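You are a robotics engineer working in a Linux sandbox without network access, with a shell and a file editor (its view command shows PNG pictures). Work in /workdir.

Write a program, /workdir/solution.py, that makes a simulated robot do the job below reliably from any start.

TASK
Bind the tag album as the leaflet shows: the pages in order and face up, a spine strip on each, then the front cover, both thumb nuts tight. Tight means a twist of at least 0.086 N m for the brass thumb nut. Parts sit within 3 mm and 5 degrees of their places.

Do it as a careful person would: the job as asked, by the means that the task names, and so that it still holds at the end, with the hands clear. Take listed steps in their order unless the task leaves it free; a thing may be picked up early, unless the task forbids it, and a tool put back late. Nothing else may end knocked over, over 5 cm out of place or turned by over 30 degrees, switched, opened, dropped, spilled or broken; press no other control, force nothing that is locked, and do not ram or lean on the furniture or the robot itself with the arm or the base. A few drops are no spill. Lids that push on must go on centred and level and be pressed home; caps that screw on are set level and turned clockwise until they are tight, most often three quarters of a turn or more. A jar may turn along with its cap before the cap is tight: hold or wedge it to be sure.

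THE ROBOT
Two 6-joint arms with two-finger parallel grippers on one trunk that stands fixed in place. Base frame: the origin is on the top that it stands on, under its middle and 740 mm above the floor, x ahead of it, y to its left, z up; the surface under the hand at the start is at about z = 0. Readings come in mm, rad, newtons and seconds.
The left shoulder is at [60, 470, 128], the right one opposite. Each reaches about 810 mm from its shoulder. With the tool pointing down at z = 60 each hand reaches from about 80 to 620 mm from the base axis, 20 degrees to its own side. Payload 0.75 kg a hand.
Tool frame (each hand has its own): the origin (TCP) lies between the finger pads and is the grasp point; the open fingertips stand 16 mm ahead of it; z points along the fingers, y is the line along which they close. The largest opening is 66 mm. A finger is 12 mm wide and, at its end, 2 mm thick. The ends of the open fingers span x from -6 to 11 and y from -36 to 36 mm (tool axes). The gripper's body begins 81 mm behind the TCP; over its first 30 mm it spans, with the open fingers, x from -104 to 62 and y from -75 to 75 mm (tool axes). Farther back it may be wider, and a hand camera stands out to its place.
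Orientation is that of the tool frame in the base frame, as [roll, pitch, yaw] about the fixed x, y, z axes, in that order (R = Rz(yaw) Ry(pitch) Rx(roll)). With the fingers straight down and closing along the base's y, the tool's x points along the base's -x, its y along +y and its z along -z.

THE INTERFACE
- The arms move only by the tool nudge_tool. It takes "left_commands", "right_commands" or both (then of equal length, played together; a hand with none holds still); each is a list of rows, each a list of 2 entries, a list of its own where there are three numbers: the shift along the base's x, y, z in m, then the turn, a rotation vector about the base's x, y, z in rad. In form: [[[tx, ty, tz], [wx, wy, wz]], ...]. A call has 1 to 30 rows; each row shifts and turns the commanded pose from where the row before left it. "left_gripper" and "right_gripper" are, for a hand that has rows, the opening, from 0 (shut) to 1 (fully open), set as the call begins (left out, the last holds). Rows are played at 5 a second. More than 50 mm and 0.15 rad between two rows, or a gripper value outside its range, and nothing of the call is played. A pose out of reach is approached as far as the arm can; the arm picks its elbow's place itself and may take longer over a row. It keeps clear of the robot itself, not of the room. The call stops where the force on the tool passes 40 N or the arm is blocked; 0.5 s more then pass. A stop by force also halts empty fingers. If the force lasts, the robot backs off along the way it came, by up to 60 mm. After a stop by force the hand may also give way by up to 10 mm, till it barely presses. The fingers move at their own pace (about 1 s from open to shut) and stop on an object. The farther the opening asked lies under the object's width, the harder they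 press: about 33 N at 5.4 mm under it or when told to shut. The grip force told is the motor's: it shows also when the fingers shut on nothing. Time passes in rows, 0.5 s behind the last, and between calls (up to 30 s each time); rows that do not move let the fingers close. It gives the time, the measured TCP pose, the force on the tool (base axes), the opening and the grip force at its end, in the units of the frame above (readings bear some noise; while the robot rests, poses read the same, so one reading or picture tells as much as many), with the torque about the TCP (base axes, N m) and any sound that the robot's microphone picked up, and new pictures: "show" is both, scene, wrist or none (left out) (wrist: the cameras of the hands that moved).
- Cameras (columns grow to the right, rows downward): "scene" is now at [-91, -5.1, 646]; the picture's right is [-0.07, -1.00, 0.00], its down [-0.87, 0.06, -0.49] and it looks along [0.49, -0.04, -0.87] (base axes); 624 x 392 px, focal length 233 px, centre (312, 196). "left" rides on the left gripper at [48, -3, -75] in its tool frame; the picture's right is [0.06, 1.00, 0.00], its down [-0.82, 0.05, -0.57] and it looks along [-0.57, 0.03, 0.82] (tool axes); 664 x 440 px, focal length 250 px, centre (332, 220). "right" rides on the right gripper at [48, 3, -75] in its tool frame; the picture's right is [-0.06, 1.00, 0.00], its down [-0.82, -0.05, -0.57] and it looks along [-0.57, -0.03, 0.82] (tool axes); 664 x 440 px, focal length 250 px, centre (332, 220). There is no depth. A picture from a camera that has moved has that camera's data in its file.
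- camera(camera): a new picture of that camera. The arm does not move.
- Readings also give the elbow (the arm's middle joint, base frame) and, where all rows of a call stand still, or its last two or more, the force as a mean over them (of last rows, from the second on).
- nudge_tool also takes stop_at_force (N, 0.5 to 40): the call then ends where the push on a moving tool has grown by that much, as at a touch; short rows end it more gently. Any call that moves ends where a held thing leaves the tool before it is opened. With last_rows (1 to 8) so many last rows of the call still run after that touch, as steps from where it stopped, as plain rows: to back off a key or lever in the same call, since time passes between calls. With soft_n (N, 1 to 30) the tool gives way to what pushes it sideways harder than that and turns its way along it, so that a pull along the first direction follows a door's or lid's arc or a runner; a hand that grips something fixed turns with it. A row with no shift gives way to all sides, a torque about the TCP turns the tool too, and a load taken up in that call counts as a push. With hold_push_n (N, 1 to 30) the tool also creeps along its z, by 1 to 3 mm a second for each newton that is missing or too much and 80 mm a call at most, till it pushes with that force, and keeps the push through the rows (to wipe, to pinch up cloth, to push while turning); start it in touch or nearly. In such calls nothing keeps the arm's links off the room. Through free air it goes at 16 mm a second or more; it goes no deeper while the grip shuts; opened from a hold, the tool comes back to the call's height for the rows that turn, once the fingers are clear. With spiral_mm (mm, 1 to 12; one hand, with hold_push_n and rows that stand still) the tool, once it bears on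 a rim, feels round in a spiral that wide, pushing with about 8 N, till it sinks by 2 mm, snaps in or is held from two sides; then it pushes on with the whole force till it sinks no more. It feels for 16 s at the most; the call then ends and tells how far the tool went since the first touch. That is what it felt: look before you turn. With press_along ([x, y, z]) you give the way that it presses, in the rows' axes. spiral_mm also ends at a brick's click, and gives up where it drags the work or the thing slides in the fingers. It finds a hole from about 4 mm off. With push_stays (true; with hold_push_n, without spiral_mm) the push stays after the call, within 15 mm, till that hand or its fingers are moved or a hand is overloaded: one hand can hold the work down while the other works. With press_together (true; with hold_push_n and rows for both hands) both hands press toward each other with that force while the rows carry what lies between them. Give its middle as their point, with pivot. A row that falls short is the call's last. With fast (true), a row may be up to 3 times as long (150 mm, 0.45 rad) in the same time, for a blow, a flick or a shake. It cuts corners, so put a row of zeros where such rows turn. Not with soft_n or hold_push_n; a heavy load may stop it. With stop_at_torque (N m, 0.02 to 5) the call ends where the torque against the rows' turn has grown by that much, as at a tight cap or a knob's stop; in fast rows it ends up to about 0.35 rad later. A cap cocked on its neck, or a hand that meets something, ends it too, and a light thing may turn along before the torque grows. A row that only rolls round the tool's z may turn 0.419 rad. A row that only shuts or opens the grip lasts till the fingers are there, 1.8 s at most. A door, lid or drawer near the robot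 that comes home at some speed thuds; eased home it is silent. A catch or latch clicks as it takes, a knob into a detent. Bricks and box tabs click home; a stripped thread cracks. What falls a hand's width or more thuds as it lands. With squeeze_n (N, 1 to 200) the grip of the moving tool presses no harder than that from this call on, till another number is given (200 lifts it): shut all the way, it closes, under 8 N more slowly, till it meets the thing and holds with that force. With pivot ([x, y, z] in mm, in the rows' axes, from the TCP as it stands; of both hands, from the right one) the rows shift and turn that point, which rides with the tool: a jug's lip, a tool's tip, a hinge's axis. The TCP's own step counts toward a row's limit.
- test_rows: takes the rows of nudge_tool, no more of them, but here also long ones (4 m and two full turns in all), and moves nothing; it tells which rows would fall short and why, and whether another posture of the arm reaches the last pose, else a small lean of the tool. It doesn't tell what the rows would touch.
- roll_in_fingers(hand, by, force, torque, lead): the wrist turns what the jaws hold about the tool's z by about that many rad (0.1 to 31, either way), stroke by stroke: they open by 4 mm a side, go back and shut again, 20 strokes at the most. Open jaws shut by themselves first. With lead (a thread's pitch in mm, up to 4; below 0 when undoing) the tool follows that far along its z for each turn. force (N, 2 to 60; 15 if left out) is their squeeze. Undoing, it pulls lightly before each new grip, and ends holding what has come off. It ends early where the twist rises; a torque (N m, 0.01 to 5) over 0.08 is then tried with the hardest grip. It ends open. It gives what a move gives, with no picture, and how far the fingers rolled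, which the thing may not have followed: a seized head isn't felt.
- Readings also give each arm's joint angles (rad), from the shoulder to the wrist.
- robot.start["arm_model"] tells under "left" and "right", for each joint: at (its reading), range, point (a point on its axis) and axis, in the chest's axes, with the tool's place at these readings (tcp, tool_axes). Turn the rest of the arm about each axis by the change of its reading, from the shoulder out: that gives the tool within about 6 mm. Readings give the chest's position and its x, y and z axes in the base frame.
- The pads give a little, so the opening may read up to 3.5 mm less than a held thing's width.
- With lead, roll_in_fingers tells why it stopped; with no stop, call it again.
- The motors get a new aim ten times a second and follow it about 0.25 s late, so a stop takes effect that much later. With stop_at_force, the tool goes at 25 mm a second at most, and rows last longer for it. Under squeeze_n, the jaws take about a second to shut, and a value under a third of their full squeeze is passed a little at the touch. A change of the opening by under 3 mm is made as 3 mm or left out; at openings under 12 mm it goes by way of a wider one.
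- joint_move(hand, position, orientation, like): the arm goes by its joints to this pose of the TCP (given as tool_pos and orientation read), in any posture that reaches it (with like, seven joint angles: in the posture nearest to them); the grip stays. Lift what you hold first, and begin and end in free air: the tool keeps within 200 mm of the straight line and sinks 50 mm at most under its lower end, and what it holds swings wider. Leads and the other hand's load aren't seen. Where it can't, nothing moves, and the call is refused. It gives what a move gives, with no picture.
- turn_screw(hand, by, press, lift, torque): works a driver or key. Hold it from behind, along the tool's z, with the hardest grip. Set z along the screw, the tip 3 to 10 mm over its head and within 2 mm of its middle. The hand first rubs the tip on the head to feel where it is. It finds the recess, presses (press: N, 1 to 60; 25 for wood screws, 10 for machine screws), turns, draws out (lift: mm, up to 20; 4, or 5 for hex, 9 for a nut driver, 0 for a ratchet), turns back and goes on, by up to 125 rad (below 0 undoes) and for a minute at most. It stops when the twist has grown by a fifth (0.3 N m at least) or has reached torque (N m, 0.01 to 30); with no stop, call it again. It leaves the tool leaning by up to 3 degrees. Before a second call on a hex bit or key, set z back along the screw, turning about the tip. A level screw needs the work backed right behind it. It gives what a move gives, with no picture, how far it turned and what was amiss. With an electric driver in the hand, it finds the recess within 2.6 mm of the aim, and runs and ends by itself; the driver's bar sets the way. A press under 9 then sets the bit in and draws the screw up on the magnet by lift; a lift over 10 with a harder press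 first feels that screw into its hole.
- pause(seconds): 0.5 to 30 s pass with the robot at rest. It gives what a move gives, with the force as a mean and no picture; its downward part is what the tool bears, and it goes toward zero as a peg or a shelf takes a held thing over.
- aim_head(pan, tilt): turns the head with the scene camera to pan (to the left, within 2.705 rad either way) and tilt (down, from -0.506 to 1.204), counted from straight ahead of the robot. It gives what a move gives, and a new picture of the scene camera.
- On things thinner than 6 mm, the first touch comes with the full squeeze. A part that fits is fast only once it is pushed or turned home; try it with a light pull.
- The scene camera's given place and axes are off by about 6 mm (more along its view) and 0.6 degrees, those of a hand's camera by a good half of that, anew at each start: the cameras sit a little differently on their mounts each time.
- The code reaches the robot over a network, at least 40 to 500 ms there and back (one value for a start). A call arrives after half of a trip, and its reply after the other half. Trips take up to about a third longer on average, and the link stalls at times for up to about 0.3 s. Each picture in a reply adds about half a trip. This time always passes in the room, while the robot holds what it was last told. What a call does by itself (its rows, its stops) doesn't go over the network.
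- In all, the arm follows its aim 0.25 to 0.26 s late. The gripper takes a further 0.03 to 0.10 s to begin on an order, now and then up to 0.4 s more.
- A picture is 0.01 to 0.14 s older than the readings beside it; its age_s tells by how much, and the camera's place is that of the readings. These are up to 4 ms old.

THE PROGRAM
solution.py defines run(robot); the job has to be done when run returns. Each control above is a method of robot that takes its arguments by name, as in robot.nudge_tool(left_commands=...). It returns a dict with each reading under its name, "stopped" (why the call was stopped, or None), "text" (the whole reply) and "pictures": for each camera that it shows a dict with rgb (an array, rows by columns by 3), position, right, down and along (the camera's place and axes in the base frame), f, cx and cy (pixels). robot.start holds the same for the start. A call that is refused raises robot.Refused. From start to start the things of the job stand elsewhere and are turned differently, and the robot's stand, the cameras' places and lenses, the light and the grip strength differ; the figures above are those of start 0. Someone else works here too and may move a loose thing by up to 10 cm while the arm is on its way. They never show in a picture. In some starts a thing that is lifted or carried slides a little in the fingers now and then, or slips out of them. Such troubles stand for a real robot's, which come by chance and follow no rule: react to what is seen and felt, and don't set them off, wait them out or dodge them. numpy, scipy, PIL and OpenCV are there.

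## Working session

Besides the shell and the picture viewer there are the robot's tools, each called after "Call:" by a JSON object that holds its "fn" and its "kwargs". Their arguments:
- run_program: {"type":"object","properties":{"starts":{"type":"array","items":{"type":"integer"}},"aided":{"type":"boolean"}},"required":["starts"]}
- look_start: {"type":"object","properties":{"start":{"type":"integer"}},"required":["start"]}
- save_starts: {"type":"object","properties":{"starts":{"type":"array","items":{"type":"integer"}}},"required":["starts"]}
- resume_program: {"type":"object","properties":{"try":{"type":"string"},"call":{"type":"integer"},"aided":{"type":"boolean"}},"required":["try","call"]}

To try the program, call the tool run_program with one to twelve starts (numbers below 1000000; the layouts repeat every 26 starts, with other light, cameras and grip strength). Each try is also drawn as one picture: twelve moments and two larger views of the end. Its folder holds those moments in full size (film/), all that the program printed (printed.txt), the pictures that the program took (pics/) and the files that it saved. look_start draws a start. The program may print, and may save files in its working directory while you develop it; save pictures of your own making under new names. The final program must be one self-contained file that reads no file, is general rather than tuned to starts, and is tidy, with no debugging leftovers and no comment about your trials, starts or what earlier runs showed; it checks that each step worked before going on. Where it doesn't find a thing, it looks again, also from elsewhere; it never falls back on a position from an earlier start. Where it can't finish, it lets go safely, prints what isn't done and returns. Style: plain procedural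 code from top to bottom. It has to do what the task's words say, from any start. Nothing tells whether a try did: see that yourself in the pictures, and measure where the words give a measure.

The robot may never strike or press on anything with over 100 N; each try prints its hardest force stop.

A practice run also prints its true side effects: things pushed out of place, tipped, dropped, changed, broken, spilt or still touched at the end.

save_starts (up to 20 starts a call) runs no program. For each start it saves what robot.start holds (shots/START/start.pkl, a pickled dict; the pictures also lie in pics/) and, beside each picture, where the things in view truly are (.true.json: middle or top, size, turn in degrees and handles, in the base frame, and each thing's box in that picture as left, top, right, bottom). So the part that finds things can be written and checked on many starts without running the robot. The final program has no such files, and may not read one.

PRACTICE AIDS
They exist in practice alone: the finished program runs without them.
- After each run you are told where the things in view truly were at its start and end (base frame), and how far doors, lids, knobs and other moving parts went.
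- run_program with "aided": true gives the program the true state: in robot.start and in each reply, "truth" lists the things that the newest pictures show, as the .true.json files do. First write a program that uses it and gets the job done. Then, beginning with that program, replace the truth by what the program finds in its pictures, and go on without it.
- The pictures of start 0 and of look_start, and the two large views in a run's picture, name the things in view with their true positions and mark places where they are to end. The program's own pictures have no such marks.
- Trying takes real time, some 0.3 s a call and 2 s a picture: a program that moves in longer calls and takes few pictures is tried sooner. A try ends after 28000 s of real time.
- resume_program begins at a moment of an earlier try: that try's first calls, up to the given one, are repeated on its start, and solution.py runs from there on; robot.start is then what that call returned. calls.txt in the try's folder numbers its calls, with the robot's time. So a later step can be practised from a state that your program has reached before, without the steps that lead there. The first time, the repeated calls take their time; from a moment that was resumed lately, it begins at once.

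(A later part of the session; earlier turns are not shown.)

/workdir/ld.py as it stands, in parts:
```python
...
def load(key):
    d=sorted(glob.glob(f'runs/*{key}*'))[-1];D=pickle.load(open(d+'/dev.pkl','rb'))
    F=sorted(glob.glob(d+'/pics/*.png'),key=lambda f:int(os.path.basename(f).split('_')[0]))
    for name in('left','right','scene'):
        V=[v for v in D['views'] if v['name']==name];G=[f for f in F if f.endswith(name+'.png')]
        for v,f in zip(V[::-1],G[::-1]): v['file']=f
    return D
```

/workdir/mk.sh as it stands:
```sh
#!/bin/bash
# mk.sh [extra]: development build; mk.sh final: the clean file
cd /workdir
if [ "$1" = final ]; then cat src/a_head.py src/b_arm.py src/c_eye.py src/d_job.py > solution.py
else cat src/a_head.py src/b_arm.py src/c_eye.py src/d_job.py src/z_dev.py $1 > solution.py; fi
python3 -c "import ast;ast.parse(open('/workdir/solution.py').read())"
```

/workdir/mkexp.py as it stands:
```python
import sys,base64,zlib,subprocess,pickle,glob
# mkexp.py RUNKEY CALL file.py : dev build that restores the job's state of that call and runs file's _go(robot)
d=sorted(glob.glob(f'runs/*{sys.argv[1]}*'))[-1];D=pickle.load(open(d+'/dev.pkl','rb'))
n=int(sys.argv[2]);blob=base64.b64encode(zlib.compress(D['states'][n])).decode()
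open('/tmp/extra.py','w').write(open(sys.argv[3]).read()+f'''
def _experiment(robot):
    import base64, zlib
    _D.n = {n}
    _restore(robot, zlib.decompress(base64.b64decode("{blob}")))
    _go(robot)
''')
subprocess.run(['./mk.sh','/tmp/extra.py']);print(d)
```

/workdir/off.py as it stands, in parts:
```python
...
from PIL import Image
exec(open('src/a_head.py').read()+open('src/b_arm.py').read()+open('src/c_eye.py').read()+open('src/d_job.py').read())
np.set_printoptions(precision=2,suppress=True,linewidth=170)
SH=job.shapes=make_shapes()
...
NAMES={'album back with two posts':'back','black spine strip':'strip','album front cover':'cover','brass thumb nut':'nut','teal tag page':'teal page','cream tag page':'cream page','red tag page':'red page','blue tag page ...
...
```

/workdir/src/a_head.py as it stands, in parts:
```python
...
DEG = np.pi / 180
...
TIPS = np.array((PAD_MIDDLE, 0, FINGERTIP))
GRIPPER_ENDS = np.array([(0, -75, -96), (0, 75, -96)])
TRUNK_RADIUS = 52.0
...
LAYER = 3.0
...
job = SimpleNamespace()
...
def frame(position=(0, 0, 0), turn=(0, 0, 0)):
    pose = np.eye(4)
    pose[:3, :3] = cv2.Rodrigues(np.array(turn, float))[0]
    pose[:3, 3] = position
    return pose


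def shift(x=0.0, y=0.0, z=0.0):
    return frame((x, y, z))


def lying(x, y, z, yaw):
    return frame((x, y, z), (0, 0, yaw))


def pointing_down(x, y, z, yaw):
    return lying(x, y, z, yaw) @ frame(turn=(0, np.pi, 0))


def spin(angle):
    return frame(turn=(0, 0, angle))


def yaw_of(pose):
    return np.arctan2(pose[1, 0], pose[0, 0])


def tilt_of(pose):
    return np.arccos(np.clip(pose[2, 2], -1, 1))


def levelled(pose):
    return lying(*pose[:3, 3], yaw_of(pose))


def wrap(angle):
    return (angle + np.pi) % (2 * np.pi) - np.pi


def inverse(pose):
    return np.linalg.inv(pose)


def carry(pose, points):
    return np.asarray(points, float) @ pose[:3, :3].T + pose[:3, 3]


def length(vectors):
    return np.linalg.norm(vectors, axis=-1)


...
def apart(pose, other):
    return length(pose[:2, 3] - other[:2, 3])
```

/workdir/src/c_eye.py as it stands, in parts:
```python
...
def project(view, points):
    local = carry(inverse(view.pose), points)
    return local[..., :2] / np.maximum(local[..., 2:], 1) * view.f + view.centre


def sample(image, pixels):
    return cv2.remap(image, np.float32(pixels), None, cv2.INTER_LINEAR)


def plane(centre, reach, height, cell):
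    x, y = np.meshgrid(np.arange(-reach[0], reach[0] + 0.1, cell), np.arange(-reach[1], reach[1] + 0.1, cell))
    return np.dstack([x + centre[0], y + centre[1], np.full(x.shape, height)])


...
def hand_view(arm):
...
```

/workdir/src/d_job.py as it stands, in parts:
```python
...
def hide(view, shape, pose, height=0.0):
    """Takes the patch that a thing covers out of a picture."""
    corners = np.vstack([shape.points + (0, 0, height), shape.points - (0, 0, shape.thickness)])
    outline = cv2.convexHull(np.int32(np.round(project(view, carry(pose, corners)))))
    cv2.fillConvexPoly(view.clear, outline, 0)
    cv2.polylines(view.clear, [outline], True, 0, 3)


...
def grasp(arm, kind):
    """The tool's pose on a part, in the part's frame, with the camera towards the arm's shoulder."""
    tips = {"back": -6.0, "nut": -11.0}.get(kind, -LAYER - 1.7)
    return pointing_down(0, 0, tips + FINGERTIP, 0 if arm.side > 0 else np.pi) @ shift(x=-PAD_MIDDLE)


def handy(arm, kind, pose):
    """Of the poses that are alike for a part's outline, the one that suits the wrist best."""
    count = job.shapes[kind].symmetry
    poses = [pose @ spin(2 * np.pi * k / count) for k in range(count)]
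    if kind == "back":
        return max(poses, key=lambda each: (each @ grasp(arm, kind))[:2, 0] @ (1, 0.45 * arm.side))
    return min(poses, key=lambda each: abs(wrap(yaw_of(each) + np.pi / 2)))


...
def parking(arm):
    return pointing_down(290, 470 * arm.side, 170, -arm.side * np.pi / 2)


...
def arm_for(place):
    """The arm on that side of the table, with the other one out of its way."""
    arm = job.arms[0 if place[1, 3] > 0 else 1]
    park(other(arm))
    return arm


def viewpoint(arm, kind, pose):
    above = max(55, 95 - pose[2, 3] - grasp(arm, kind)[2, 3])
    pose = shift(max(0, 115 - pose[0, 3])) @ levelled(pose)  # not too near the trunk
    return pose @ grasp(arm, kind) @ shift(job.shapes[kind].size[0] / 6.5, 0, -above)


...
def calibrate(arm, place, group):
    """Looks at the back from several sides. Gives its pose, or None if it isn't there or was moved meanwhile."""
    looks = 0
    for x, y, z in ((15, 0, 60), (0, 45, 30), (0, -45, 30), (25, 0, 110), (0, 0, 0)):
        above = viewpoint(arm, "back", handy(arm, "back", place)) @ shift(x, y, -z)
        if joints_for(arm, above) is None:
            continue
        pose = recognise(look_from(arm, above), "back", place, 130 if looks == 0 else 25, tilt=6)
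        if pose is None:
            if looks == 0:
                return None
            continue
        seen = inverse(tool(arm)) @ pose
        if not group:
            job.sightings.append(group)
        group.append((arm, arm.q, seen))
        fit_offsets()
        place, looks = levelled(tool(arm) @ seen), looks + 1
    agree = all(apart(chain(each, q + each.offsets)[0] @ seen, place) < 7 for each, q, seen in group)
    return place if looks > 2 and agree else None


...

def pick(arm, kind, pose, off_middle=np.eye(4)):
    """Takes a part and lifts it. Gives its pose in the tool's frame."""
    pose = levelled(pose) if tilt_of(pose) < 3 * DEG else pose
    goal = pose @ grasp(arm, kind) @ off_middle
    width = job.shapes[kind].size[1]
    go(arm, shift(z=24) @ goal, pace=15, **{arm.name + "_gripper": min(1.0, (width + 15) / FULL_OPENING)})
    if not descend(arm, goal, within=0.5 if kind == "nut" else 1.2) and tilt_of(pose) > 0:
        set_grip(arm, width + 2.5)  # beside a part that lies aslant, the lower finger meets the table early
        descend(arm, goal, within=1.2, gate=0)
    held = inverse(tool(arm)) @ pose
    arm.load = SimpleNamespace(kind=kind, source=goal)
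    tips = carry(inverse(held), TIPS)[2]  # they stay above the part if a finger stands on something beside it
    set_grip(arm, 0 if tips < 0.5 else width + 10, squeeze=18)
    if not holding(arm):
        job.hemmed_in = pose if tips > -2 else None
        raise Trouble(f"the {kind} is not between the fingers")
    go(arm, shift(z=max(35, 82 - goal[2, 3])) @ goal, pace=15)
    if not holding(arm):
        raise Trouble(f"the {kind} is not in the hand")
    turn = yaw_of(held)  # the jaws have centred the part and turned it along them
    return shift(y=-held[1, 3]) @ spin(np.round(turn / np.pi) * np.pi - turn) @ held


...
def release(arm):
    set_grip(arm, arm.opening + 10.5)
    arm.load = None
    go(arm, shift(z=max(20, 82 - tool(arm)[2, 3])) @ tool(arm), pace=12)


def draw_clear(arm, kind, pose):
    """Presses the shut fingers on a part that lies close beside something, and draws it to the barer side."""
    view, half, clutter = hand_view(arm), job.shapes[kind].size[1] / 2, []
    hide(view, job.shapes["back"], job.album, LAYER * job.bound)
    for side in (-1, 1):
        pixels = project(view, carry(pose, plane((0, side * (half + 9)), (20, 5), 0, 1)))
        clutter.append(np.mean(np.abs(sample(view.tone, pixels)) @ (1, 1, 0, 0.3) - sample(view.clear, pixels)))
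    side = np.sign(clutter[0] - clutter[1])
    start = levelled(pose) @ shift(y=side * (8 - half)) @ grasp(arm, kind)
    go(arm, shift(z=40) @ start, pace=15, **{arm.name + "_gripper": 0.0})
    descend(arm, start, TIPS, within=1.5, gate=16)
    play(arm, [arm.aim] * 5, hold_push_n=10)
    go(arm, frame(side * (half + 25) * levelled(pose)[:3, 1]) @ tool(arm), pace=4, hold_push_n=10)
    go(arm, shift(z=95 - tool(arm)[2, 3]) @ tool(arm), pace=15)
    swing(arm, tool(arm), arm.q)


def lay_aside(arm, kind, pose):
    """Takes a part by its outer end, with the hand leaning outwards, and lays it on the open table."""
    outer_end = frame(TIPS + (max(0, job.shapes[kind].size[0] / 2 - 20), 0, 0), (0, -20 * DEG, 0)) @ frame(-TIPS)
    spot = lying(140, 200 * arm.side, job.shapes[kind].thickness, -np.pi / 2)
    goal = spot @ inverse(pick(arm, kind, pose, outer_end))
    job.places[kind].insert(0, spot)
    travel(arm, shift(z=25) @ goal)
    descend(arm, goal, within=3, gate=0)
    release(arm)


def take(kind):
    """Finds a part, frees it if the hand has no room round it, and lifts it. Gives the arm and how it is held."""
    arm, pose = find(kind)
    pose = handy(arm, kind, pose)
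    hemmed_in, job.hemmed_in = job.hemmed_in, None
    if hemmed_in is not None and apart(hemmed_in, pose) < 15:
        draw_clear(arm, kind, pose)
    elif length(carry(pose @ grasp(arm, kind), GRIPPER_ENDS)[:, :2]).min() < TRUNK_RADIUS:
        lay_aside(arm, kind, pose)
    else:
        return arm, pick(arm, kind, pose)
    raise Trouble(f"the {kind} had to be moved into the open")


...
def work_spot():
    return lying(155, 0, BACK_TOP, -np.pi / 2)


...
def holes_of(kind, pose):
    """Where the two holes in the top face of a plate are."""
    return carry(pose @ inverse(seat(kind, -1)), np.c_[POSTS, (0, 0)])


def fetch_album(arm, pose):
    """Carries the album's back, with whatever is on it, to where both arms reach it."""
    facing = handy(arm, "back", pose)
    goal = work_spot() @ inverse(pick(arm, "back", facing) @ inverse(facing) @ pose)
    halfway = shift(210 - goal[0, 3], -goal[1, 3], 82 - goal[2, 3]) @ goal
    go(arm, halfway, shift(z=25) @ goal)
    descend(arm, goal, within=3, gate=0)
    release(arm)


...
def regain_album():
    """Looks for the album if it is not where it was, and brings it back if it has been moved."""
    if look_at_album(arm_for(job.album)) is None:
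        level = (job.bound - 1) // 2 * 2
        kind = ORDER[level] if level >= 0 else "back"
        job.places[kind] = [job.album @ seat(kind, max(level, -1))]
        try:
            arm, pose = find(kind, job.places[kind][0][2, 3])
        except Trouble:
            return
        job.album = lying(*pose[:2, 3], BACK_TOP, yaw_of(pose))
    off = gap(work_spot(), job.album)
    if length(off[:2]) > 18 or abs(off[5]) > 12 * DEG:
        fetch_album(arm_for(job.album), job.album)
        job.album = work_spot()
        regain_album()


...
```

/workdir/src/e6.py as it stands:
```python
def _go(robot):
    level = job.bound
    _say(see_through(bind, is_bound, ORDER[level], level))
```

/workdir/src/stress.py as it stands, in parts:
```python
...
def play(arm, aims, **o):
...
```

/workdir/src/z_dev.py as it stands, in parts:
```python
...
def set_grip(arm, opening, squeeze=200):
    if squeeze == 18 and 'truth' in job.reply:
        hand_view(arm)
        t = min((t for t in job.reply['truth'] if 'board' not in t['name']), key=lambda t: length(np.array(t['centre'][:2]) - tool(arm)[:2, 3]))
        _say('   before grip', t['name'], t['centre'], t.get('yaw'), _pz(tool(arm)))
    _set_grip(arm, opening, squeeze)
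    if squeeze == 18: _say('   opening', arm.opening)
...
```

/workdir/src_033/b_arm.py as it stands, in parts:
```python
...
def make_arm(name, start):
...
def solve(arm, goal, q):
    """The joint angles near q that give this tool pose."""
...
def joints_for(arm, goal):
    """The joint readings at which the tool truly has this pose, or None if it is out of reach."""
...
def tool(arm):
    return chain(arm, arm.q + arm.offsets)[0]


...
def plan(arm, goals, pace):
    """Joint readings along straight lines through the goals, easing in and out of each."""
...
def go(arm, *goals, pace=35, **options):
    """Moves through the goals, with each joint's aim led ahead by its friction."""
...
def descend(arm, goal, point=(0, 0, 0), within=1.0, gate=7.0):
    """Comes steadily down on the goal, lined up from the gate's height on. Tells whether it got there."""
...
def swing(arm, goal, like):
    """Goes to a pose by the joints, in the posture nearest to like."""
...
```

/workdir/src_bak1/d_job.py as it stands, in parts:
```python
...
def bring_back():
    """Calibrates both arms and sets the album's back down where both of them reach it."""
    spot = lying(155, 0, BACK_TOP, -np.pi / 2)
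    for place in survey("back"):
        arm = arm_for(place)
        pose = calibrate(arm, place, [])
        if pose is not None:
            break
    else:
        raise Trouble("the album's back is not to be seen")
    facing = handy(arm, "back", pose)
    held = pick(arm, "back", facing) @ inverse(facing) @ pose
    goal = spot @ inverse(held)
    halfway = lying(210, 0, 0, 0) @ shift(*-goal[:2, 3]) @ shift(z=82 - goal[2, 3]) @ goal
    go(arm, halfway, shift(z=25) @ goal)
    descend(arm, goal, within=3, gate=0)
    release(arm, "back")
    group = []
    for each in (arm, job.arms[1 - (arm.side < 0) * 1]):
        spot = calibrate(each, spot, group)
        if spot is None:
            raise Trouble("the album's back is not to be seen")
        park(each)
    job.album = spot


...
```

```bash
cd /workdir; cp -r src src_042; python3 - <<'E'
import re
p='src/d_job.py';s=open(p).read()
a=s.index('def draw_clear');b=s.index('def lay_aside')
s=s[:a]+'''def draw_clear(arm, kind, pose):
    """Hooks a fingertip into a hole of a part that lies close beside something, and draws it to the barer side."""
    view, half, clutter = hand_view(arm), job.shapes[kind].size[1] / 2, []
    hide(view, job.shapes["back"], job.album, LAYER * job.bound)
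    for side in (-1, 1):
        pixels = project(view, carry(pose, plane((0, side * (half + 9)), (20, 5), 0, 1)))
        clutter.append(np.mean(np.abs(sample(view.tone, pixels)) @ (1, 1, 0, 0.3) - sample(view.clear, pixels)))
    away = np.sign(clutter[0] - clutter[1]) * levelled(pose)[:3, 1]
    hole = pose[:3, 3] if kind == "nut" else max(holes_of(kind, pose), key=lambda each: each[1] * arm.side)
    upright = pointing_down(*(hole - 3 * away), yaw_of(pose) + np.pi * (arm.side < 0))
    hooked = upright @ frame(turn=(0, -40 * DEG, 0)) @ frame(-TIP_CORNER)
    go(arm, shift(z=40) @ hooked, pace=15, **{arm.name + "_gripper": 0.0})
    descend(arm, shift(z=1) @ hooked, TIP_CORNER, within=0.8, gate=12)
    pressing = dict(hold_push_n=6, press_along=[0, 0, -1])
    play(arm, [arm.aim] * 5, **pressing)
    for _ in range(2):
        play(arm, [q + arm.aim - arm.q for q in plan(arm, [frame(17 * away) @ tool(arm)], 2)], **pressing)
    go(arm, shift(z=95 - tool(arm)[2, 3]) @ tool(arm), pace=15)
    swing(arm, tool(arm), arm.q)


'''+s[b:]
s=s.replace("set_grip(arm, 0 if tips < 0.5 else","set_grip(arm, 0 if tips < 2 else")
open(p,'w').write(s)
p='src/a_head.py';s=open(p).read()
s=s.replace("GRIPPER_ENDS =","TIP_CORNER = np.array((9.0, 0, 15.7))\nGRIPPER_ENDS =")
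open(p,'w').write(s)
E
cat > /tmp/reach.py <<'E'
exec(open('off.py').read())
import collections
rows=[]
for s in range(26):
    st=pickle.load(open(f'shots/{s}/start.pkl','rb'))
    job.arms=[make_arm(n,st) for n in('left','right')]
    for a in job.arms: a.q=solve(a,parking(a),a.q)
    T={}
    for f in glob.glob(f'shots/{s}/pics/*.true.json'):
        J=json.load(open(f));J=J if isinstance(J,list) else J.get('things',J)
        for t in J: T[(t['name'],tuple(np.round(t['centre'])))]=t
    out=[]
    for t in T.values():
        k=next((v for n,v in NAMES.items() if t['name'].startswith(n)),None)
        if k is None: continue
        pose=lying(*t['centre'][:2],SH[k].top,t.get('yaw',0)*DEG)
        arm=job.arms[0 if pose[1,3]>0 else 1]
        h=handy(arm,k,pose)
        if k=='back':
            ok=[joints_for(arm,viewpoint(arm,k,h)@shift(x,y,-z)) is not None for x,y,z in ((15, 0, 60), (0, 45, 30), (0, -45, 30), (25, 0, 110), (0, 0, 0))]
            out.append(f"back {t['centre'][:2]} {t.get('yaw')} {np.int8(ok)}")
        elif joints_for(arm,viewpoint(arm,k,h)) is None or joints_for(arm,h@grasp(arm,k)) is None: out.append(f'NO {k} {t["centre"]}')
    print(s,*out)
E
python3 /tmp/reach.py
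```

```text
0 back [374.0, -112.0] 113.0 [1 1 1 1 1]
1 back [353.0, -18.0] -30.0 [1 1 0 0 1]
2 back [355.0, 61.0] 18.0 [1 1 1 1 1]
3 back [347.0, -69.0] 34.0 [1 1 1 1 1]
4 back [303.0, -141.0] -31.0 [1 1 1 1 1]
5 back [313.0, -32.0] -95.0 [1 1 1 1 1]
6 back [338.0, -20.0] 16.0 [1 1 1 0 1]
7 back [320.0, 139.0] 157.0 [1 1 1 1 1]
8 back [365.0, -38.0] 146.0 [1 1 0 1 1]
9 back [326.0, 147.0] 12.0 [1 1 1 1 1]
10 back [268.0, 45.0] -118.0 [1 1 1 1 1]
11 back [311.0, 13.0] -159.0 [1 1 1 1 1]
12 back [352.0, -21.0] -135.0 [0 0 1 0 1]
13 back [272.0, 114.0] -20.0 [1 1 1 1 1]
14 back [346.0, -69.0] 10.0 [1 1 1 1 1]
15 back [305.0, 57.0] 3.0 [1 1 1 1 1]
16 back [357.0, -47.0] -116.0 [1 1 0 0 1]
17 back [346.0, -64.0] -85.0 [1 1 1 1 1]
18 back [374.0, -50.0] -81.0 [1 1 1 1 1]
19 back [305.0, -74.0] -63.0 [1 1 1 1 1]
20 back [318.0, 28.0] 37.0 [1 1 1 1 1]
21 back [354.0, -115.0] -73.0 [1 1 1 1 1]
22 back [368.0, -33.0] 41.0 [0 1 1 0 1]
23 back [373.0, 26.0] 0.0 [0 0 1 0 1]
24 back [341.0, -30.0] 178.0 [1 1 1 0 1]
25 back [282.0, 66.0] 158.0 [1 1 1 1 1]
```

```bash
cd /workdir; grep -h "MOVED" runs/*/dev.txt | cut -c1-200 | sort | uniq | head -30; grep -l "MOVED" runs/*/dev.txt; ls runs | tail -40; ls runs/041_start13
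```

```text
    if old and length(np.subtract(old['centre'], t['centre'])) > 8 and not any(a.load for a in job.arms) and t['centre'][0] > 190: _say('MOVED', t['name'], old['centre'], old['yaw'], t['centre'], t['y
[1048] MOVED album back with two posts [121.0, 65.0, 92.0] -105.0 [293.0, 454.0, 84.0] -48.0 62
[1048] MOVED album front cover [122.0, 63.0, 104.0] -104.0 [304.0, 454.0, 90.0] -48.0 62
[1048] MOVED blue tag page [120.0, 63.0, 99.0] -104.0 [300.0, 453.0, 87.0] -47.0 62
[1048] MOVED cream tag page [121.0, 66.0, 88.0] -104.0 [289.0, 454.0, 82.0] -47.0 62
[1048] MOVED red tag page [121.0, 65.0, 94.0] -105.0 [295.0, 454.0, 85.0] -48.0 62
[1048] MOVED tag page board [345.0, 370.0, 7.0] -90.0 [340.0, 411.0, 7.0] -89.0 0
[1048] MOVED teal tag page [120.0, 66.0, 82.0] -104.0 [284.0, 454.0, 79.0] -47.0 62
[1054] MOVED album back with two posts [293.0, 455.0, 86.0] -49.0 [203.0, 345.0, 26.0] -9.0 3
[1054] MOVED album front cover [304.0, 455.0, 92.0] -49.0 [202.0, 346.0, 38.0] -9.0 3
[1054] MOVED blue tag page [300.0, 454.0, 89.0] -49.0 [203.0, 345.0, 33.0] -9.0 3
[1054] MOVED cream tag page [289.0, 455.0, 84.0] -49.0 [203.0, 345.0, 21.0] -9.0 3
[1054] MOVED red tag page [294.0, 455.0, 87.0] -50.0 [202.0, 345.0, 27.0] -9.0 3
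[1054] MOVED tag page board [340.0, 411.0, 7.0] -89.0 [357.0, 381.0, 7.0] -87.0 0
[1054] MOVED teal tag page [284.0, 455.0, 82.0] -48.0 [203.0, 345.0, 15.0] -8.0 3
[1155] MOVED tag album leaflet [581.0, -40.0, 133.0] -99.0 [603.0, -24.0, 133.0] -97.0 0
[419] MOVED album parts board [291.0, -216.0, 7.0] -85.0 [283.0, -215.0, 7.0] -85.0 0
[462] MOVED album front cover [314.0, -129.0, 16.0] -85.0 [304.0, -129.0, 16.0] -83.0 0
[462] MOVED album parts board [280.0, -213.0, 7.0] -85.0 [271.0, -213.0, 7.0] -83.0 0
[819] MOVED album front cover [189.0, 3.0, 41.0] -83.0 [199.0, 8.0, 29.0] -71.0 87
[819] MOVED blue tag page [187.0, 4.0, 36.0] -83.0 [194.0, 8.0, 28.0] -71.0 87
[828] MOVED album front cover [199.0, 8.0, 29.0] -71.0 [191.0, 6.0, 29.0] -75.0 88
[884] MOVED album back with two posts [144.0, 67.0, 90.0] -87.0 [284.0, 456.0, 89.0] -35.0 66
[884] MOVED album front cover [145.0, 65.0, 103.0] -87.0 [296.0, 456.0, 93.0] -35.0 66
[884] MOVED blue tag page [144.0, 66.0, 98.0] -87.0 [291.0, 456.0, 92.0] -35.0 66
[884] MOVED red tag page [144.0, 67.0, 92.0] -87.0 [285.0, 456.0, 90.0] -35.0 66
[884] MOVED tag page board [355.0, 281.0, 7.0] -98.0 [340.0, 396.0, 7.0] -99.0 0
runs/030_start1/dev.txt
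runs/030_start6/dev.txt
runs/030_start7/dev.txt
runs/033_start11/dev.txt
012_start3
013_start3
014_start3
015_start3
016_start3
017_start3
018_start3
019_start3
020_start3
021_start3
022_start3
023_start3
024_start3
025_start3
026_start3
027_start3
028_start3
029_start0
029_start1
029_start2
029_start4
030_start1
030_start4
030_start6
030_start7
031_start4
032_start8
032_start9
033_start10
033_start11
034_start10
035_start10
036_start10
037_start10
038_start10
039_start10
040_start11
041_start12
041_start13
042_start13
calls.txt
dev.pkl
dev.txt
film
film.png
pics
printed.txt
solution.py
```

```bash
cd /workdir; python3 - <<'E'
p='src/d_job.py';s=open(p).read()
def rep(a,b):
    global s
    assert s.count(a)==1,(a,s.count(a));s=s.replace(a,b)
rep('''def viewpoint(arm, kind, pose):
    above = max(55, 95 - pose[2, 3] - grasp(arm, kind)[2, 3])
    pose = shift(max(0, 115 - pose[0, 3])) @ levelled(pose)  # not too near the trunk
    return pose @ grasp(arm, kind) @ shift(job.shapes[kind].size[0] / 6.5, 0, -above)
''','''def viewpoint(arm, kind, pose, off=(0, 0, 0)):
    """The tool's pose for a look at a part, kept off the trunk and drawn into the arm's reach."""
    above = max(55, 95 - pose[2, 3] - grasp(arm, kind)[2, 3])
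    pose = shift(max(0, 115 - pose[0, 3])) @ levelled(pose)
    pose = pose @ grasp(arm, kind) @ shift(job.shapes[kind].size[0] / 6.5, 0, -above) @ frame(off)
    inwards = np.array((260, 300 * arm.side)) - pose[:2, 3]
    poses = [shift(*(inwards * share)) @ pose for share in np.arange(0, 0.6, 0.04)]
    return next((each for each in poses if joints_for(arm, shift(z=8) @ each) is not None), pose)
''')
rep('''    for x, y, z in ((15, 0, 60), (0, 45, 30), (0, -45, 30), (25, 0, 110), (0, 0, 0)):
        above = viewpoint(arm, "back", handy(arm, "back", place)) @ shift(x, y, -z)
        if joints_for(arm, above) is None:
            continue
''','''    for off in ((15, 0, -60), (0, 45, -30), (0, -45, -30), (25, 0, -110), (0, 0, 0)):
        above = viewpoint(arm, "back", handy(arm, "back", place), off)
''')
rep('''def pick(arm, kind, pose, off_middle=np.eye(4)):
    """Takes a part and lifts it. Gives its pose in the tool's frame."""
    pose = levelled(pose) if tilt_of(pose) < 3 * DEG else pose
    goal = pose @ grasp(arm, kind) @ off_middle
    width = job.shapes[kind].size[1]
''','''def is_awkward(arm, kind, pose):
    """Tells whether a part lies too near the trunk or too far out for the upright hand."""
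    goal = pose @ grasp(arm, kind)
    return length(carry(goal, GRIPPER_ENDS)[:, :2]).min() < TRUNK_RADIUS or joints_for(arm, shift(z=70) @ goal) is None


def pick(arm, kind, pose):
    """Takes a part and lifts it. Gives its pose in the tool's frame."""
    long, width = job.shapes[kind].size
    pose = levelled(pose) if tilt_of(pose) < 3 * DEG else pose
    goal = pose @ grasp(arm, kind)
    if is_awkward(arm, kind, pose):  # by its end, with the hand leaning towards the shoulder
        goal = goal @ frame(TIPS + (max(0, long / 2 - 20), 0, 0), (0, -20 * DEG, 0)) @ frame(-TIPS)
''')
rep('''    """Takes a part by its outer end, with the hand leaning outwards, and lays it on the open table."""
    outer_end = frame(TIPS + (max(0, job.shapes[kind].size[0] / 2 - 20), 0, 0), (0, -20 * DEG, 0)) @ frame(-TIPS)
    spot = lying(140, 200 * arm.side, job.shapes[kind].thickness, -np.pi / 2)
    goal = spot @ inverse(pick(arm, kind, pose, outer_end))
''','''    """Takes a part and lays it on the open table."""
    spot = lying(140, 200 * arm.side, job.shapes[kind].thickness, -np.pi / 2)
    goal = spot @ inverse(pick(arm, kind, pose))
''')
rep('''    elif length(carry(pose @ grasp(arm, kind), GRIPPER_ENDS)[:, :2]).min() < TRUNK_RADIUS:''','''    elif is_awkward(arm, kind, pose):''')
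open(p,'w').write(s)
E
cat > /tmp/reach.py <<'E'
exec(open('off.py').read())
for s in range(26):
    st=pickle.load(open(f'shots/{s}/start.pkl','rb'))
    job.arms=[make_arm(n,st) for n in('left','right')]
    for a in job.arms: a.q=solve(a,parking(a),a.q)
    T={}
    for f in glob.glob(f'shots/{s}/pics/*.true.json'):
        J=json.load(open(f));J=J if isinstance(J,list) else J.get('things',J)
        for t in J: T[(t['name'],tuple(np.round(t['centre'])))]=t
    out=[];far=0;near=999
    for t in T.values():
        k=next((v for n,v in NAMES.items() if t['name'].startswith(n)),None)
        if k is None: continue
        pose=lying(*t['centre'][:2],SH[k].top,t.get('yaw',0)*DEG)
        arm=job.arms[0 if pose[1,3]>0 else 1]
        h=handy(arm,k,pose)
        d=length(pose[:2,3]-arm.points[0,:2]);far=max(far,d);near=min(near,d)
        if k=='back':
            V=[viewpoint(arm,k,h,o) for o in ((15, 0, -60), (0, 45, -30), (0, -45, -30), (25, 0, -110), (0, 0, 0))]
            ok=[joints_for(arm,v) is not None for v in V]
            out.append(f"back {t['centre'][:2]} {t.get('yaw')} {np.int8(ok)} {[int(apart(v,pose)) for v in V]}")
        if joints_for(arm,viewpoint(arm,k,h)) is None or is_awkward(arm,k,h): out.append(f'NO {k} {t["centre"]}')
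    print(s,int(near),int(far),*out)
E
python3 /tmp/reach.py
```

```text
0 222 505 back [374.0, -112.0] 113.0 [1 1 1 1 1] [31, 48, 48, 42, 16]
1 250 538 back [353.0, -18.0] -30.0 [1 1 1 1 1] [32, 48, 27, 44, 17]
2 252 504 back [355.0, 61.0] 18.0 [1 1 1 1 1] [32, 48, 48, 42, 17]
3 221 501 back [347.0, -69.0] 34.0 [1 1 1 1 1] [32, 48, 48, 42, 17]
4 222 487 back [303.0, -141.0] -31.0 [1 1 1 1 1] [32, 48, 48, 42, 17]
5 219 505 back [313.0, -32.0] -95.0 [1 1 1 1 1] [32, 48, 48, 42, 17]
6 232 528 back [338.0, -20.0] 16.0 [1 1 1 1 1] [32, 48, 34, 35, 17]
7 242 491 back [320.0, 139.0] 157.0 [1 1 1 1 1] [31, 48, 48, 41, 16]
8 232 528 back [365.0, -38.0] 146.0 [1 1 1 1 1] [31, 48, 37, 41, 16]
9 245 491 back [326.0, 147.0] 12.0 [1 1 1 1 1] [32, 48, 48, 41, 16]
10 212 473 back [268.0, 45.0] -118.0 [1 1 1 1 1] [32, 48, 48, 42, 17]
11 213 521 back [311.0, 13.0] -159.0 [1 1 1 1 1] [31, 48, 48, 41, 16]
12 225 535 back [352.0, -21.0] -135.0 [1 0 1 1 1] [20, 48, 48, 22, 16]
13 192 485 back [272.0, 114.0] -20.0 [1 1 1 1 1] [31, 48, 48, 41, 16]
14 232 492 back [346.0, -69.0] 10.0 [1 1 1 1 1] [32, 48, 48, 42, 17]
15 245 480 back [305.0, 57.0] 3.0 [1 1 1 1 1] [32, 48, 48, 42, 17]
16 227 516 back [357.0, -47.0] -116.0 [1 1 1 1 1] [32, 48, 78, 17, 17]
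17 232 496 back [346.0, -64.0] -85.0 [1 1 1 1 1] [32, 48, 48, 42, 17]
18 232 524 back [374.0, -50.0] -81.0 [1 1 1 1 1] [32, 48, 48, 42, 17]
19 234 473 back [305.0, -74.0] -63.0 [1 1 1 1 1] [32, 48, 48, 42, 17]
20 240 511 back [318.0, 28.0] 37.0 [1 1 1 1 1] [32, 48, 48, 42, 17]
21 222 495 back [354.0, -115.0] -73.0 [1 1 1 1 1] [32, 48, 48, 42, 17]
22 252 534 back [368.0, -33.0] 41.0 [1 1 1 1 1] [21, 48, 48, 21, 17]
23 255 543 back [373.0, 26.0] 0.0 [1 1 1 1 1] [28, 20, 48, 40, 17]
24 222 522 back [341.0, -30.0] 178.0 [1 1 1 1 1] [32, 48, 48, 39, 17]
25 242 488 back [282.0, 66.0] 158.0 [1 1 1 1 1] [31, 48, 48, 41, 16]
```

```bash
cd /workdir; cat > /tmp/r2.py <<'E'
exec(open('off.py').read())
st=pickle.load(open(f'shots/12/start.pkl','rb'))
job.arms=[make_arm(n,st) for n in('left','right')]
for a in job.arms: a.q=solve(a,parking(a),a.q); print(a.name,a.q,a.limits.T)
for arm in job.arms:
  for xy in ((352,-21*-arm.side),(270,-150*-arm.side),(370,-150*-arm.side),(270,0)):
    row=[]
    for yaw in range(0,180,15):
        pose=lying(*xy,9,yaw*DEG);h=handy(arm,'back',pose)
        g=h@grasp(arm,'back');q=solve(arm,g,arm.q)
        row.append('%d:%.2f'%(yaw,wrap(q[5])))
    print(arm.name,xy,*row)
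  for yaw in (-90,90):
    g=lying(155,0,9,yaw*DEG)@grasp(arm,'back');print('work',yaw,wrap(solve(arm,g,arm.q)[5]))
E
python3 /tmp/r2.py
```

```text
left [ 0.   -0.41  2.17 -0.    1.38 -1.57] [[-3.05 -1.82  0.03 -3.05 -1.83 -3.05]
 [ 3.05  1.22  3.11  3.05  2.2   3.05]]
right [ 0.   -0.41  2.17 -0.    1.38 -1.57] [[-3.05 -1.82  0.03 -3.05 -1.83 -3.05]
 [ 3.05  1.22  3.11  3.05  2.2   3.05]]
left (352, 21) 0:-2.14 15:-1.88 30:-1.62 45:-1.36 60:-1.10 75:-0.83 90:-0.57 105:-0.31 120:3.09 135:-2.93 150:-2.67 165:-2.41
left (270, 150) 0:-2.14 15:-1.88 30:-1.62 45:-1.36 60:-1.10 75:-0.84 90:-0.58 105:-0.32 120:3.08 135:-2.94 150:-2.67 165:-2.41
left (370, 150) 0:-2.34 15:-2.07 30:-1.81 45:-1.55 60:-1.29 75:-1.03 90:-0.77 105:-0.50 120:2.89 135:-3.13 150:-2.86 165:-2.60
left (270, 0) 0:-1.99 15:-1.72 30:-1.46 45:-1.20 60:-0.94 75:-0.68 90:-0.42 105:-0.16 120:-3.04 135:-2.77 150:-2.51 165:-2.25
work -90 -0.19878616386248993
work 90 2.9400313218525937
right (352, -21) 0:-2.14 15:-2.41 30:-2.67 45:-2.93 60:3.09 75:-0.31 90:-0.57 105:-0.83 120:-1.10 135:-1.36 150:-1.62 165:-1.88
right (270, -150) 0:-2.14 15:-2.41 30:-2.67 45:-2.94 60:3.08 75:-0.32 90:-0.58 105:-0.84 120:-1.10 135:-1.36 150:-1.62 165:-1.88
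right (370, -150) 0:-2.34 15:-2.60 30:-2.86 45:-3.13 60:2.89 75:-0.50 90:-0.76 105:-1.03 120:-1.29 135:-1.55 150:-1.81 165:-2.07
right (270, 0) 0:-1.99 15:-2.25 30:-2.51 45:-2.77 60:-3.04 75:-0.16 90:-0.42 105:-0.68 120:-0.94 135:-1.20 150:-1.46 165:-1.72
work -90 -0.19852675606925851
work 90 2.9402692167850972
```

```bash
cd /workdir; for d in runs/029* runs/030* runs/032* runs/033* runs/041*; do echo $d $(grep "offsets" $d/dev.txt | sed -n 5p | cut -c1-120) "|" $(grep "offsets" $d/dev.txt | sed -n 15p | cut -c1-120); done
```

```text
runs/029_start0 [28] offsets [ 0. 0. 0. 0. 0. 0. 1.06 -0.36 0.7 -2.24 0.24 -2.05] | [75] offsets [-0.68 0.5 -0.53 1.71 0.09 -1.48 0.53 0.28 -0.32 -2.33 0.52 -2.08]
runs/029_start1 [48] offsets [ 0. 0. 0. 0. 0. 0. 0.22 -1.47 2.09 1.02 -0.74 5.53] |
runs/029_start2 [28] offsets [-0.28 -0.4 0.29 0.26 1.06 8.64 0. 0. 0. 0. 0. 0. ] | [71] offsets [-0.37 -0.43 0.36 0.41 1.05 8.53 0.82 0.21 0.15 -1. -0.57 0.52]
runs/029_start4 [42] offsets [ 0. 0. 0. 0. 0. 0. 0.8 0.52 -1.04 -1.52 2.02 -2.9 ] | [87] offsets [ 0.32 0.36 -0.46 0.63 1.29 1.98 0.6 -0.28 0.36 -1.59 1.33 -1.74]
runs/030_start1 [99] offsets [ 0. 0. 0. 0. 0. 0. -0.61 -0.59 0.4 1.34 1.41 6.66] | [201] offsets [ 0. 0. 0. 0. 0. 0. -0.64 -0.87 0.96 1.28 1.04 5.58]
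runs/030_start4 [42] offsets [ 0. 0. 0. 0. 0. 0. 0.01 -1.52 2.37 -0.4 1.02 -3.13] | [88] offsets [ 0.26 0.42 -0.51 0.78 1.24 1.92 0.17 -0.76 1.34 -1.01 0.61 -2.24]
runs/030_start6 [55] offsets [ 0. 0. 0. 0. 0. 0. 2.59 1.09 -1.12 -5.22 0.68 3.6 ] |
runs/030_start7 [29] offsets [-1.18 0.44 -0.93 2.09 -0.98 0.44 0. 0. 0. 0. 0. 0. ] | [180] offsets [-0.92 -0.37 -0.16 1.48 -1.25 1.29 0. 0. 0. 0. 0. 0. ]
runs/032_start8 [28] offsets [ 0. 0. 0. 0. 0. 0. 0.47 0.39 -0.73 -0.97 2.27 -0.62] | [75] offsets [ 1.58 0.74 -1.46 -1.92 -2.6 -2.86 -0.74 0.45 -0.7 -0.6 2.04 -0.46]
runs/032_start9 |
runs/033_start10 [28] offsets [-0.43 -0.2 0.29 0.66 1.09 -1.93 0. 0. 0. 0. 0. 0. ] | [85] offsets [-0.38 -0.28 0.35 0.49 1.02 -1.83 0. 0. 0. 0. 0. 0. ]
runs/033_start11 [28] offsets [ 0.7 -0.27 0.15 -1.41 0.12 -2.02 0. 0. 0. 0. 0. 0. ] | [95] offsets [ 0.71 0.66 -1. -1.39 0.94 -1.84 0. 0. 0. 0. 0. 0. ]
runs/041_start12 [46] offsets [ 0. 0. 0. 0. 0. 0. 0.79 0.14 0.07 -2.93 0.01 0.05] | [101] offsets [ 0. 0. 0. 0. 0. 0. 0.91 0.16 0.09 -3.37 0.02 0.05]
runs/041_start13 [29] offsets [ 1.19 0.28 -0.35 -1.87 -1.89 -1.46 0. 0. 0. 0. 0. 0. ] | [79] offsets [ 1.04 0.13 -0.22 -1.76 -1.94 -1.54 -1.56 -0.85 0.56 3.3 -0.86 -1.63]
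```

```bash
cd /workdir; python3 - <<'E'
p='src/d_job.py';s=open(p).read()
def rep(a,b):
    global s
    assert s.count(a)==1,(a,s.count(a));s=s.replace(a,b)
rep("@ (1, 0.45 * arm.side))","@ (1, 2 * arm.side))")
rep('''    goal = work_spot() @ inverse(pick(arm, "back", facing) @ inverse(facing) @ pose)
''','''    held = pick(arm, "back", facing) @ inverse(facing) @ pose
    for turn in (0, 5, 10):  # the wrist may be at the end of its roll
        goal = work_spot() @ spin(-arm.side * turn * DEG) @ inverse(held)
        if joints_for(arm, goal @ spin(-arm.side * 2 * DEG)) is not None:
            break
''')
rep('''    descend(arm, goal, within=3, gate=0)
    release(arm)


def set_up_album''','''    descend(arm, goal, within=3, gate=0)
    release(arm)
    return goal @ held


def set_up_album''')
rep('''    fetch_album(arm, pose)
    pose, group = work_spot(), []
''','''    pose, group = fetch_album(arm, pose), []
''')
rep('''        fetch_album(arm_for(job.album), job.album)
        job.album = work_spot()
''','''        job.album = fetch_album(arm_for(job.album), job.album)
''')
open(p,'w').write(s)
E
python3 /tmp/reach.py | grep "0 [01]\|0\]\|NO" ; cat > /tmp/r2.py <<'E'
exec(open('off.py').read())
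st=pickle.load(open(f'shots/12/start.pkl','rb'))
job.arms=[make_arm(n,st) for n in('left','right')]
for a in job.arms: a.q=solve(a,parking(a),a.q)
for arm in job.arms:
  held=inverse(spin(np.pi)@grasp(arm,'back'))
  for turn in (0,5,10):
    goal = work_spot() @ spin(-arm.side * turn * DEG) @ inverse(held)
    print(arm.name,turn,wrap(solve(arm,goal,arm.q)[5]),wrap(solve(arm,goal @ spin(-arm.side * 2 * DEG),arm.q)[5]))
E
python3 /tmp/r2.py
```

```text
0 222 505 back [374.0, -112.0] 113.0 [1 1 1 1 1] [31, 48, 48, 42, 16]
1 250 538 back [353.0, -18.0] -30.0 [1 1 1 1 1] [32, 48, 27, 44, 17]
2 252 504 back [355.0, 61.0] 18.0 [1 1 1 1 1] [32, 48, 48, 42, 17]
3 221 501 back [347.0, -69.0] 34.0 [1 1 1 1 1] [32, 48, 48, 42, 17]
4 222 487 back [303.0, -141.0] -31.0 [1 1 1 1 1] [32, 48, 48, 42, 17]
5 219 505 back [313.0, -32.0] -95.0 [1 1 1 1 1] [32, 48, 48, 42, 17]
6 232 528 back [338.0, -20.0] 16.0 [1 1 1 1 1] [32, 48, 34, 35, 17]
7 242 491 back [320.0, 139.0] 157.0 [1 1 1 1 1] [31, 48, 48, 41, 16]
8 232 528 back [365.0, -38.0] 146.0 [1 1 1 1 1] [31, 48, 37, 41, 16]
9 245 491 back [326.0, 147.0] 12.0 [1 1 1 1 1] [32, 48, 48, 41, 16]
10 212 473 back [268.0, 45.0] -118.0 [1 1 1 1 1] [32, 48, 48, 42, 17]
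11 213 521 back [311.0, 13.0] -159.0 [1 1 1 1 1] [31, 48, 48, 41, 16]
12 225 535 back [352.0, -21.0] -135.0 [1 1 1 1 1] [32, 48, 48, 42, 16]
13 192 485 back [272.0, 114.0] -20.0 [1 1 1 1 1] [31, 48, 48, 41, 16]
14 232 492 back [346.0, -69.0] 10.0 [1 1 1 1 1] [32, 48, 48, 42, 17]
15 245 480 back [305.0, 57.0] 3.0 [1 1 1 1 1] [32, 48, 48, 42, 17]
16 227 516 back [357.0, -47.0] -116.0 [1 1 1 1 1] [32, 48, 48, 42, 17]
17 232 496 back [346.0, -64.0] -85.0 [1 1 1 1 1] [32, 48, 48, 42, 17]
18 232 524 back [374.0, -50.0] -81.0 [1 1 1 1 1] [32, 48, 48, 42, 17]
19 234 473 back [305.0, -74.0] -63.0 [1 1 1 1 1] [32, 48, 48, 42, 17]
20 240 511 back [318.0, 28.0] 37.0 [1 1 1 1 1] [32, 48, 48, 42, 17]
21 222 495 back [354.0, -115.0] -73.0 [1 1 1 1 1] [32, 48, 48, 42, 17]
22 252 534 back [368.0, -33.0] 41.0 [1 1 1 1 1] [32, 48, 48, 42, 17]
23 255 543 back [373.0, 26.0] 0.0 [1 1 1 1 1] [28, 20, 48, 40, 17]
24 222 522 back [341.0, -30.0] 178.0 [1 1 1 1 1] [32, 48, 48, 39, 17]
25 242 488 back [282.0, 66.0] 158.0 [1 1 1 1 1] [31, 48, 48, 41, 16]
left 0 2.9400313218525937 2.974961560111873
left 5 2.852173374594484 2.8871030836881744
left 10 2.7643309147759556 2.799259914291529
right 0 2.9402692167850972 2.975198499453727
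right 5 2.85241391629706 2.887342637570576
right 10 2.7645741523255314 2.7995021394038258
```

```bash
cd /workdir; python3 mkexp.py 041_start13 317 src/e6.py
```

```text
runs/041_start13
```

Call:
{"fn": "resume_program", "kwargs": {"try": "runs/041_start13", "call": 317, "aided": true}}

```text
start 13: the program ran to its end; ended at 899 s after 139 calls; force stops 0; side effects: none; picture: runs/043_start13/film.png
truly, at the start (base frame, mm): album back with two posts middle [272.0, 114.0, 23.0], turned -20.0 degrees; black spine strip middle [231.0, -231.0, 16.0], turned -93.0 degrees; teal tag page middle [338.0, 290.0, 17.0], turned -90.0 degrees; black spine strip middle [273.0, -234.0, 16.0], turned -93.0 degrees; cream tag page middle [252.0, 450.0, 17.0], turned -90.0 degrees; black spine strip middle [315.0, -236.0, 16.0], turned -93.0 degrees; red tag page middle [338.0, 450.0, 17.0], turned -90.0 degrees; black spine strip middle [357.0, -238.0, 16.0], turned -93.0 degrees; blue tag page middle [252.0, 290.0, 17.0], turned -90.0 degrees; album front cover middle [346.0, -78.0, 16.0], turned -93.0 degrees; brass thumb nut middle [261.0, -60.0, 13.0], turned 5.0 degrees; brass thumb nut middle [254.0, -104.0, 13.0], turned -93.0 degrees; album parts board middle [299.0, -155.0, 7.0], turned -93.0 degrees; tag album leaflet middle [555.0, 43.0, 133.0], turned -94.0 degrees; tag page board middle [295.0, 370.0, 7.0], turned -90.0 degrees; red ribbon reel middle [575.0, -350.0, 12.0], turned -90.0 degrees
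truly, at the end (base frame, mm): album back with two posts middle [151.0, -4.0, 23.0], turned -89.0 degrees; black spine strip middle [231.0, -231.0, 16.0], turned -93.0 degrees; teal tag page middle [151.0, -5.0, 12.0], turned -88.0 degrees; cream tag page middle [151.0, -4.0, 18.0], turned -90.0 degrees; black spine strip middle [315.0, -236.0, 16.0], turned -93.0 degrees; red tag page middle [338.0, 450.0, 17.0], turned -90.0 degrees; black spine strip middle [357.0, -238.0, 16.0], turned -93.0 degrees; blue tag page middle [252.0, 290.0, 17.0], turned -90.0 degrees; album front cover middle [346.0, -78.0, 16.0], turned -93.0 degrees; brass thumb nut middle [261.0, -60.0, 13.0], turned 5.0 degrees; brass thumb nut middle [254.0, -104.0, 13.0], turned -93.0 degrees; napkin middle [250.0, -453.0, 20.0], its own corners [[241.0, -365.0, 1.0], [228.0, -435.0, 6.0], [240.0, -557.0, 1.0], [331.0, -394.0, 1.0]], 24% lying open; album parts board middle [299.0, -155.0, 7.0], turned -93.0 degrees; red ribbon reel middle [575.0, -350.0, 12.0], turned -90.0 degrees; cone of jute string middle [645.0, -510.0, 61.0], turned 90.0 degrees; tag album leaflet middle [555.0, 43.0, 133.0], turned -94.0 degrees
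trying again: the cream page is not between the fingers
trying again: the cream page had to be moved into the open
trying again: the cream page had to be moved into the open
```

```bash
cd /workdir; grep "DROP\|TROUBLE\|CHECK\|ASIDE\|DRAG\|measure cream\|SOUND" runs/043_start13/dev.txt | cut -c1-170; python3 mkexp.py 033_start11 374 src/e6.py
```

```text
[322]   measure cream page [(99.5 14.4 2.2 | 0.85 0.09 -89.54) 0.94]
[329] pick TROUBLE the cream page is not between the fingers
[329] lay_aside TROUBLE the cream page is not between the fingers
[329] bind TROUBLE the cream page is not between the fingers
[337] CHECK ('cream page', 2) False (156.0 -3.9 9.0 | 0.00 0.00 -89.93)
[342]   measure cream page [(99.5 14.8 2.3 | 0.81 0.08 -89.57) 0.98]
[363] DRAGGED cream page (99.5 14.8 2.3 | 0.81 0.08 -89.57) to (96.7 59.7 80.7 | -178.85 40.60 92.34)
[363] bind TROUBLE the cream page had to be moved into the open
[371] CHECK ('cream page', 2) False (156.0 -3.8 9.0 | 0.00 0.00 -89.80)
[376]   measure cream page [(78.4 12.3 1.5 | 1.26 -0.08 -88.83) 0.93]
[378]   measure cream page [(78.3 12.2 1.4 | 0.77 -0.17 -88.74) 0.94]
[400] ASIDE cream page (78.3 12.2 1.4 | 0.77 -0.17 -88.74)
[400] bind TROUBLE the cream page had to be moved into the open
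[408] CHECK ('cream page', 2) False (155.9 -4.1 9.0 | 0.00 0.00 -89.79)
[413]   measure cream page [(78.9 75.1 9.7 | 1.38 -1.48 109.60) 0.23]
[413]   measure cream page [(138.7 196.2 3.2 | 0.48 0.21 -89.40) 0.97]
[456] CHECK ('cream page', 2) True (156.7 -3.0 9.0 | 0.00 0.00 -89.25)
runs/033_start11
```

Call:
{"fn": "resume_program", "kwargs": {"try": "runs/033_start11", "call": 374, "aided": true}}

```text
start 11: the program ran to its end; ended at 890 s after 134 calls; force stops 1, the hardest at 43 N; side effects: none; picture: runs/044_start11/film.png
truly, at the start (base frame, mm): album back with two posts middle [311.0, 13.0, 23.0], turned -159.0 degrees; black spine strip middle [234.0, -303.0, 16.0], turned -85.0 degrees; teal tag page middle [340.0, 229.0, 17.0], turned -92.0 degrees; black spine strip middle [275.0, -299.0, 16.0], turned -85.0 degrees; cream tag page middle [259.0, 392.0, 17.0], turned -92.0 degrees; black spine strip middle [317.0, -295.0, 16.0], turned -85.0 degrees; red tag page middle [345.0, 389.0, 17.0], turned -92.0 degrees; black spine strip middle [359.0, -291.0, 16.0], turned -85.0 degrees; blue tag page middle [254.0, 232.0, 17.0], turned -92.0 degrees; album front cover middle [324.0, -134.0, 16.0], turned -85.0 degrees; brass thumb nut middle [231.0, -110.0, 13.0], turned -85.0 degrees; brass thumb nut middle [237.0, -174.0, 13.0], turned -85.0 degrees; tag album leaflet middle [558.0, 71.0, 133.0], turned -102.0 degrees; tag page board middle [299.0, 310.0, 7.0], turned -92.0 degrees; album parts board middle [289.0, -217.0, 7.0], turned -85.0 degrees
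truly, at the end (base frame, mm): album back with two posts middle [157.0, -11.0, 23.0], turned -89.0 degrees; black spine strip middle [195.0, -153.0, 8.0], turned -86.0 degrees; teal tag page middle [156.0, -10.0, 12.0], turned -89.0 degrees; cream tag page middle [156.0, -11.0, 18.0], turned -89.0 degrees; red tag page middle [157.0, -11.0, 24.0], turned -88.0 degrees; black spine strip middle [174.0, -10.0, 25.0], turned -89.0 degrees; blue tag page middle [254.0, 232.0, 17.0], turned -92.0 degrees; album front cover middle [331.0, -130.0, 16.0], turned -86.0 degrees; brass thumb nut middle [237.0, -105.0, 13.0], turned -86.0 degrees; brass thumb nut middle [242.0, -169.0, 13.0], turned -86.0 degrees; rumpled yellow t-shirt middle [240.0, 624.0, 28.0], its own corners (two of the hem, then the upper outer ends) [[177.0, 642.0, 2.0], [206.0, 555.0, 2.0], [236.0, 528.0, 1.0], [196.0, 706.0, 1.0]], the middle of its top edge [339.0, 603.0, 2.0], 20% lying open; tag page board middle [299.0, 310.0, 7.0], turned -92.0 degrees; album parts board middle [294.0, -213.0, 7.0], turned -86.0 degrees; pad of kraft card middle [595.0, 620.0, 9.0], turned -83.0 degrees; tag album leaflet middle [558.0, 71.0, 133.0], turned -102.0 degrees
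trying again: the strip is not between the fingers
trying again: the right arm was stopped: stopped in row 3 (right hand): the force on the tool passed its limit at 43 N (the readings are from after the stop); the commanded pose is now the measured one
trying again: the strip is not between the fingers
```

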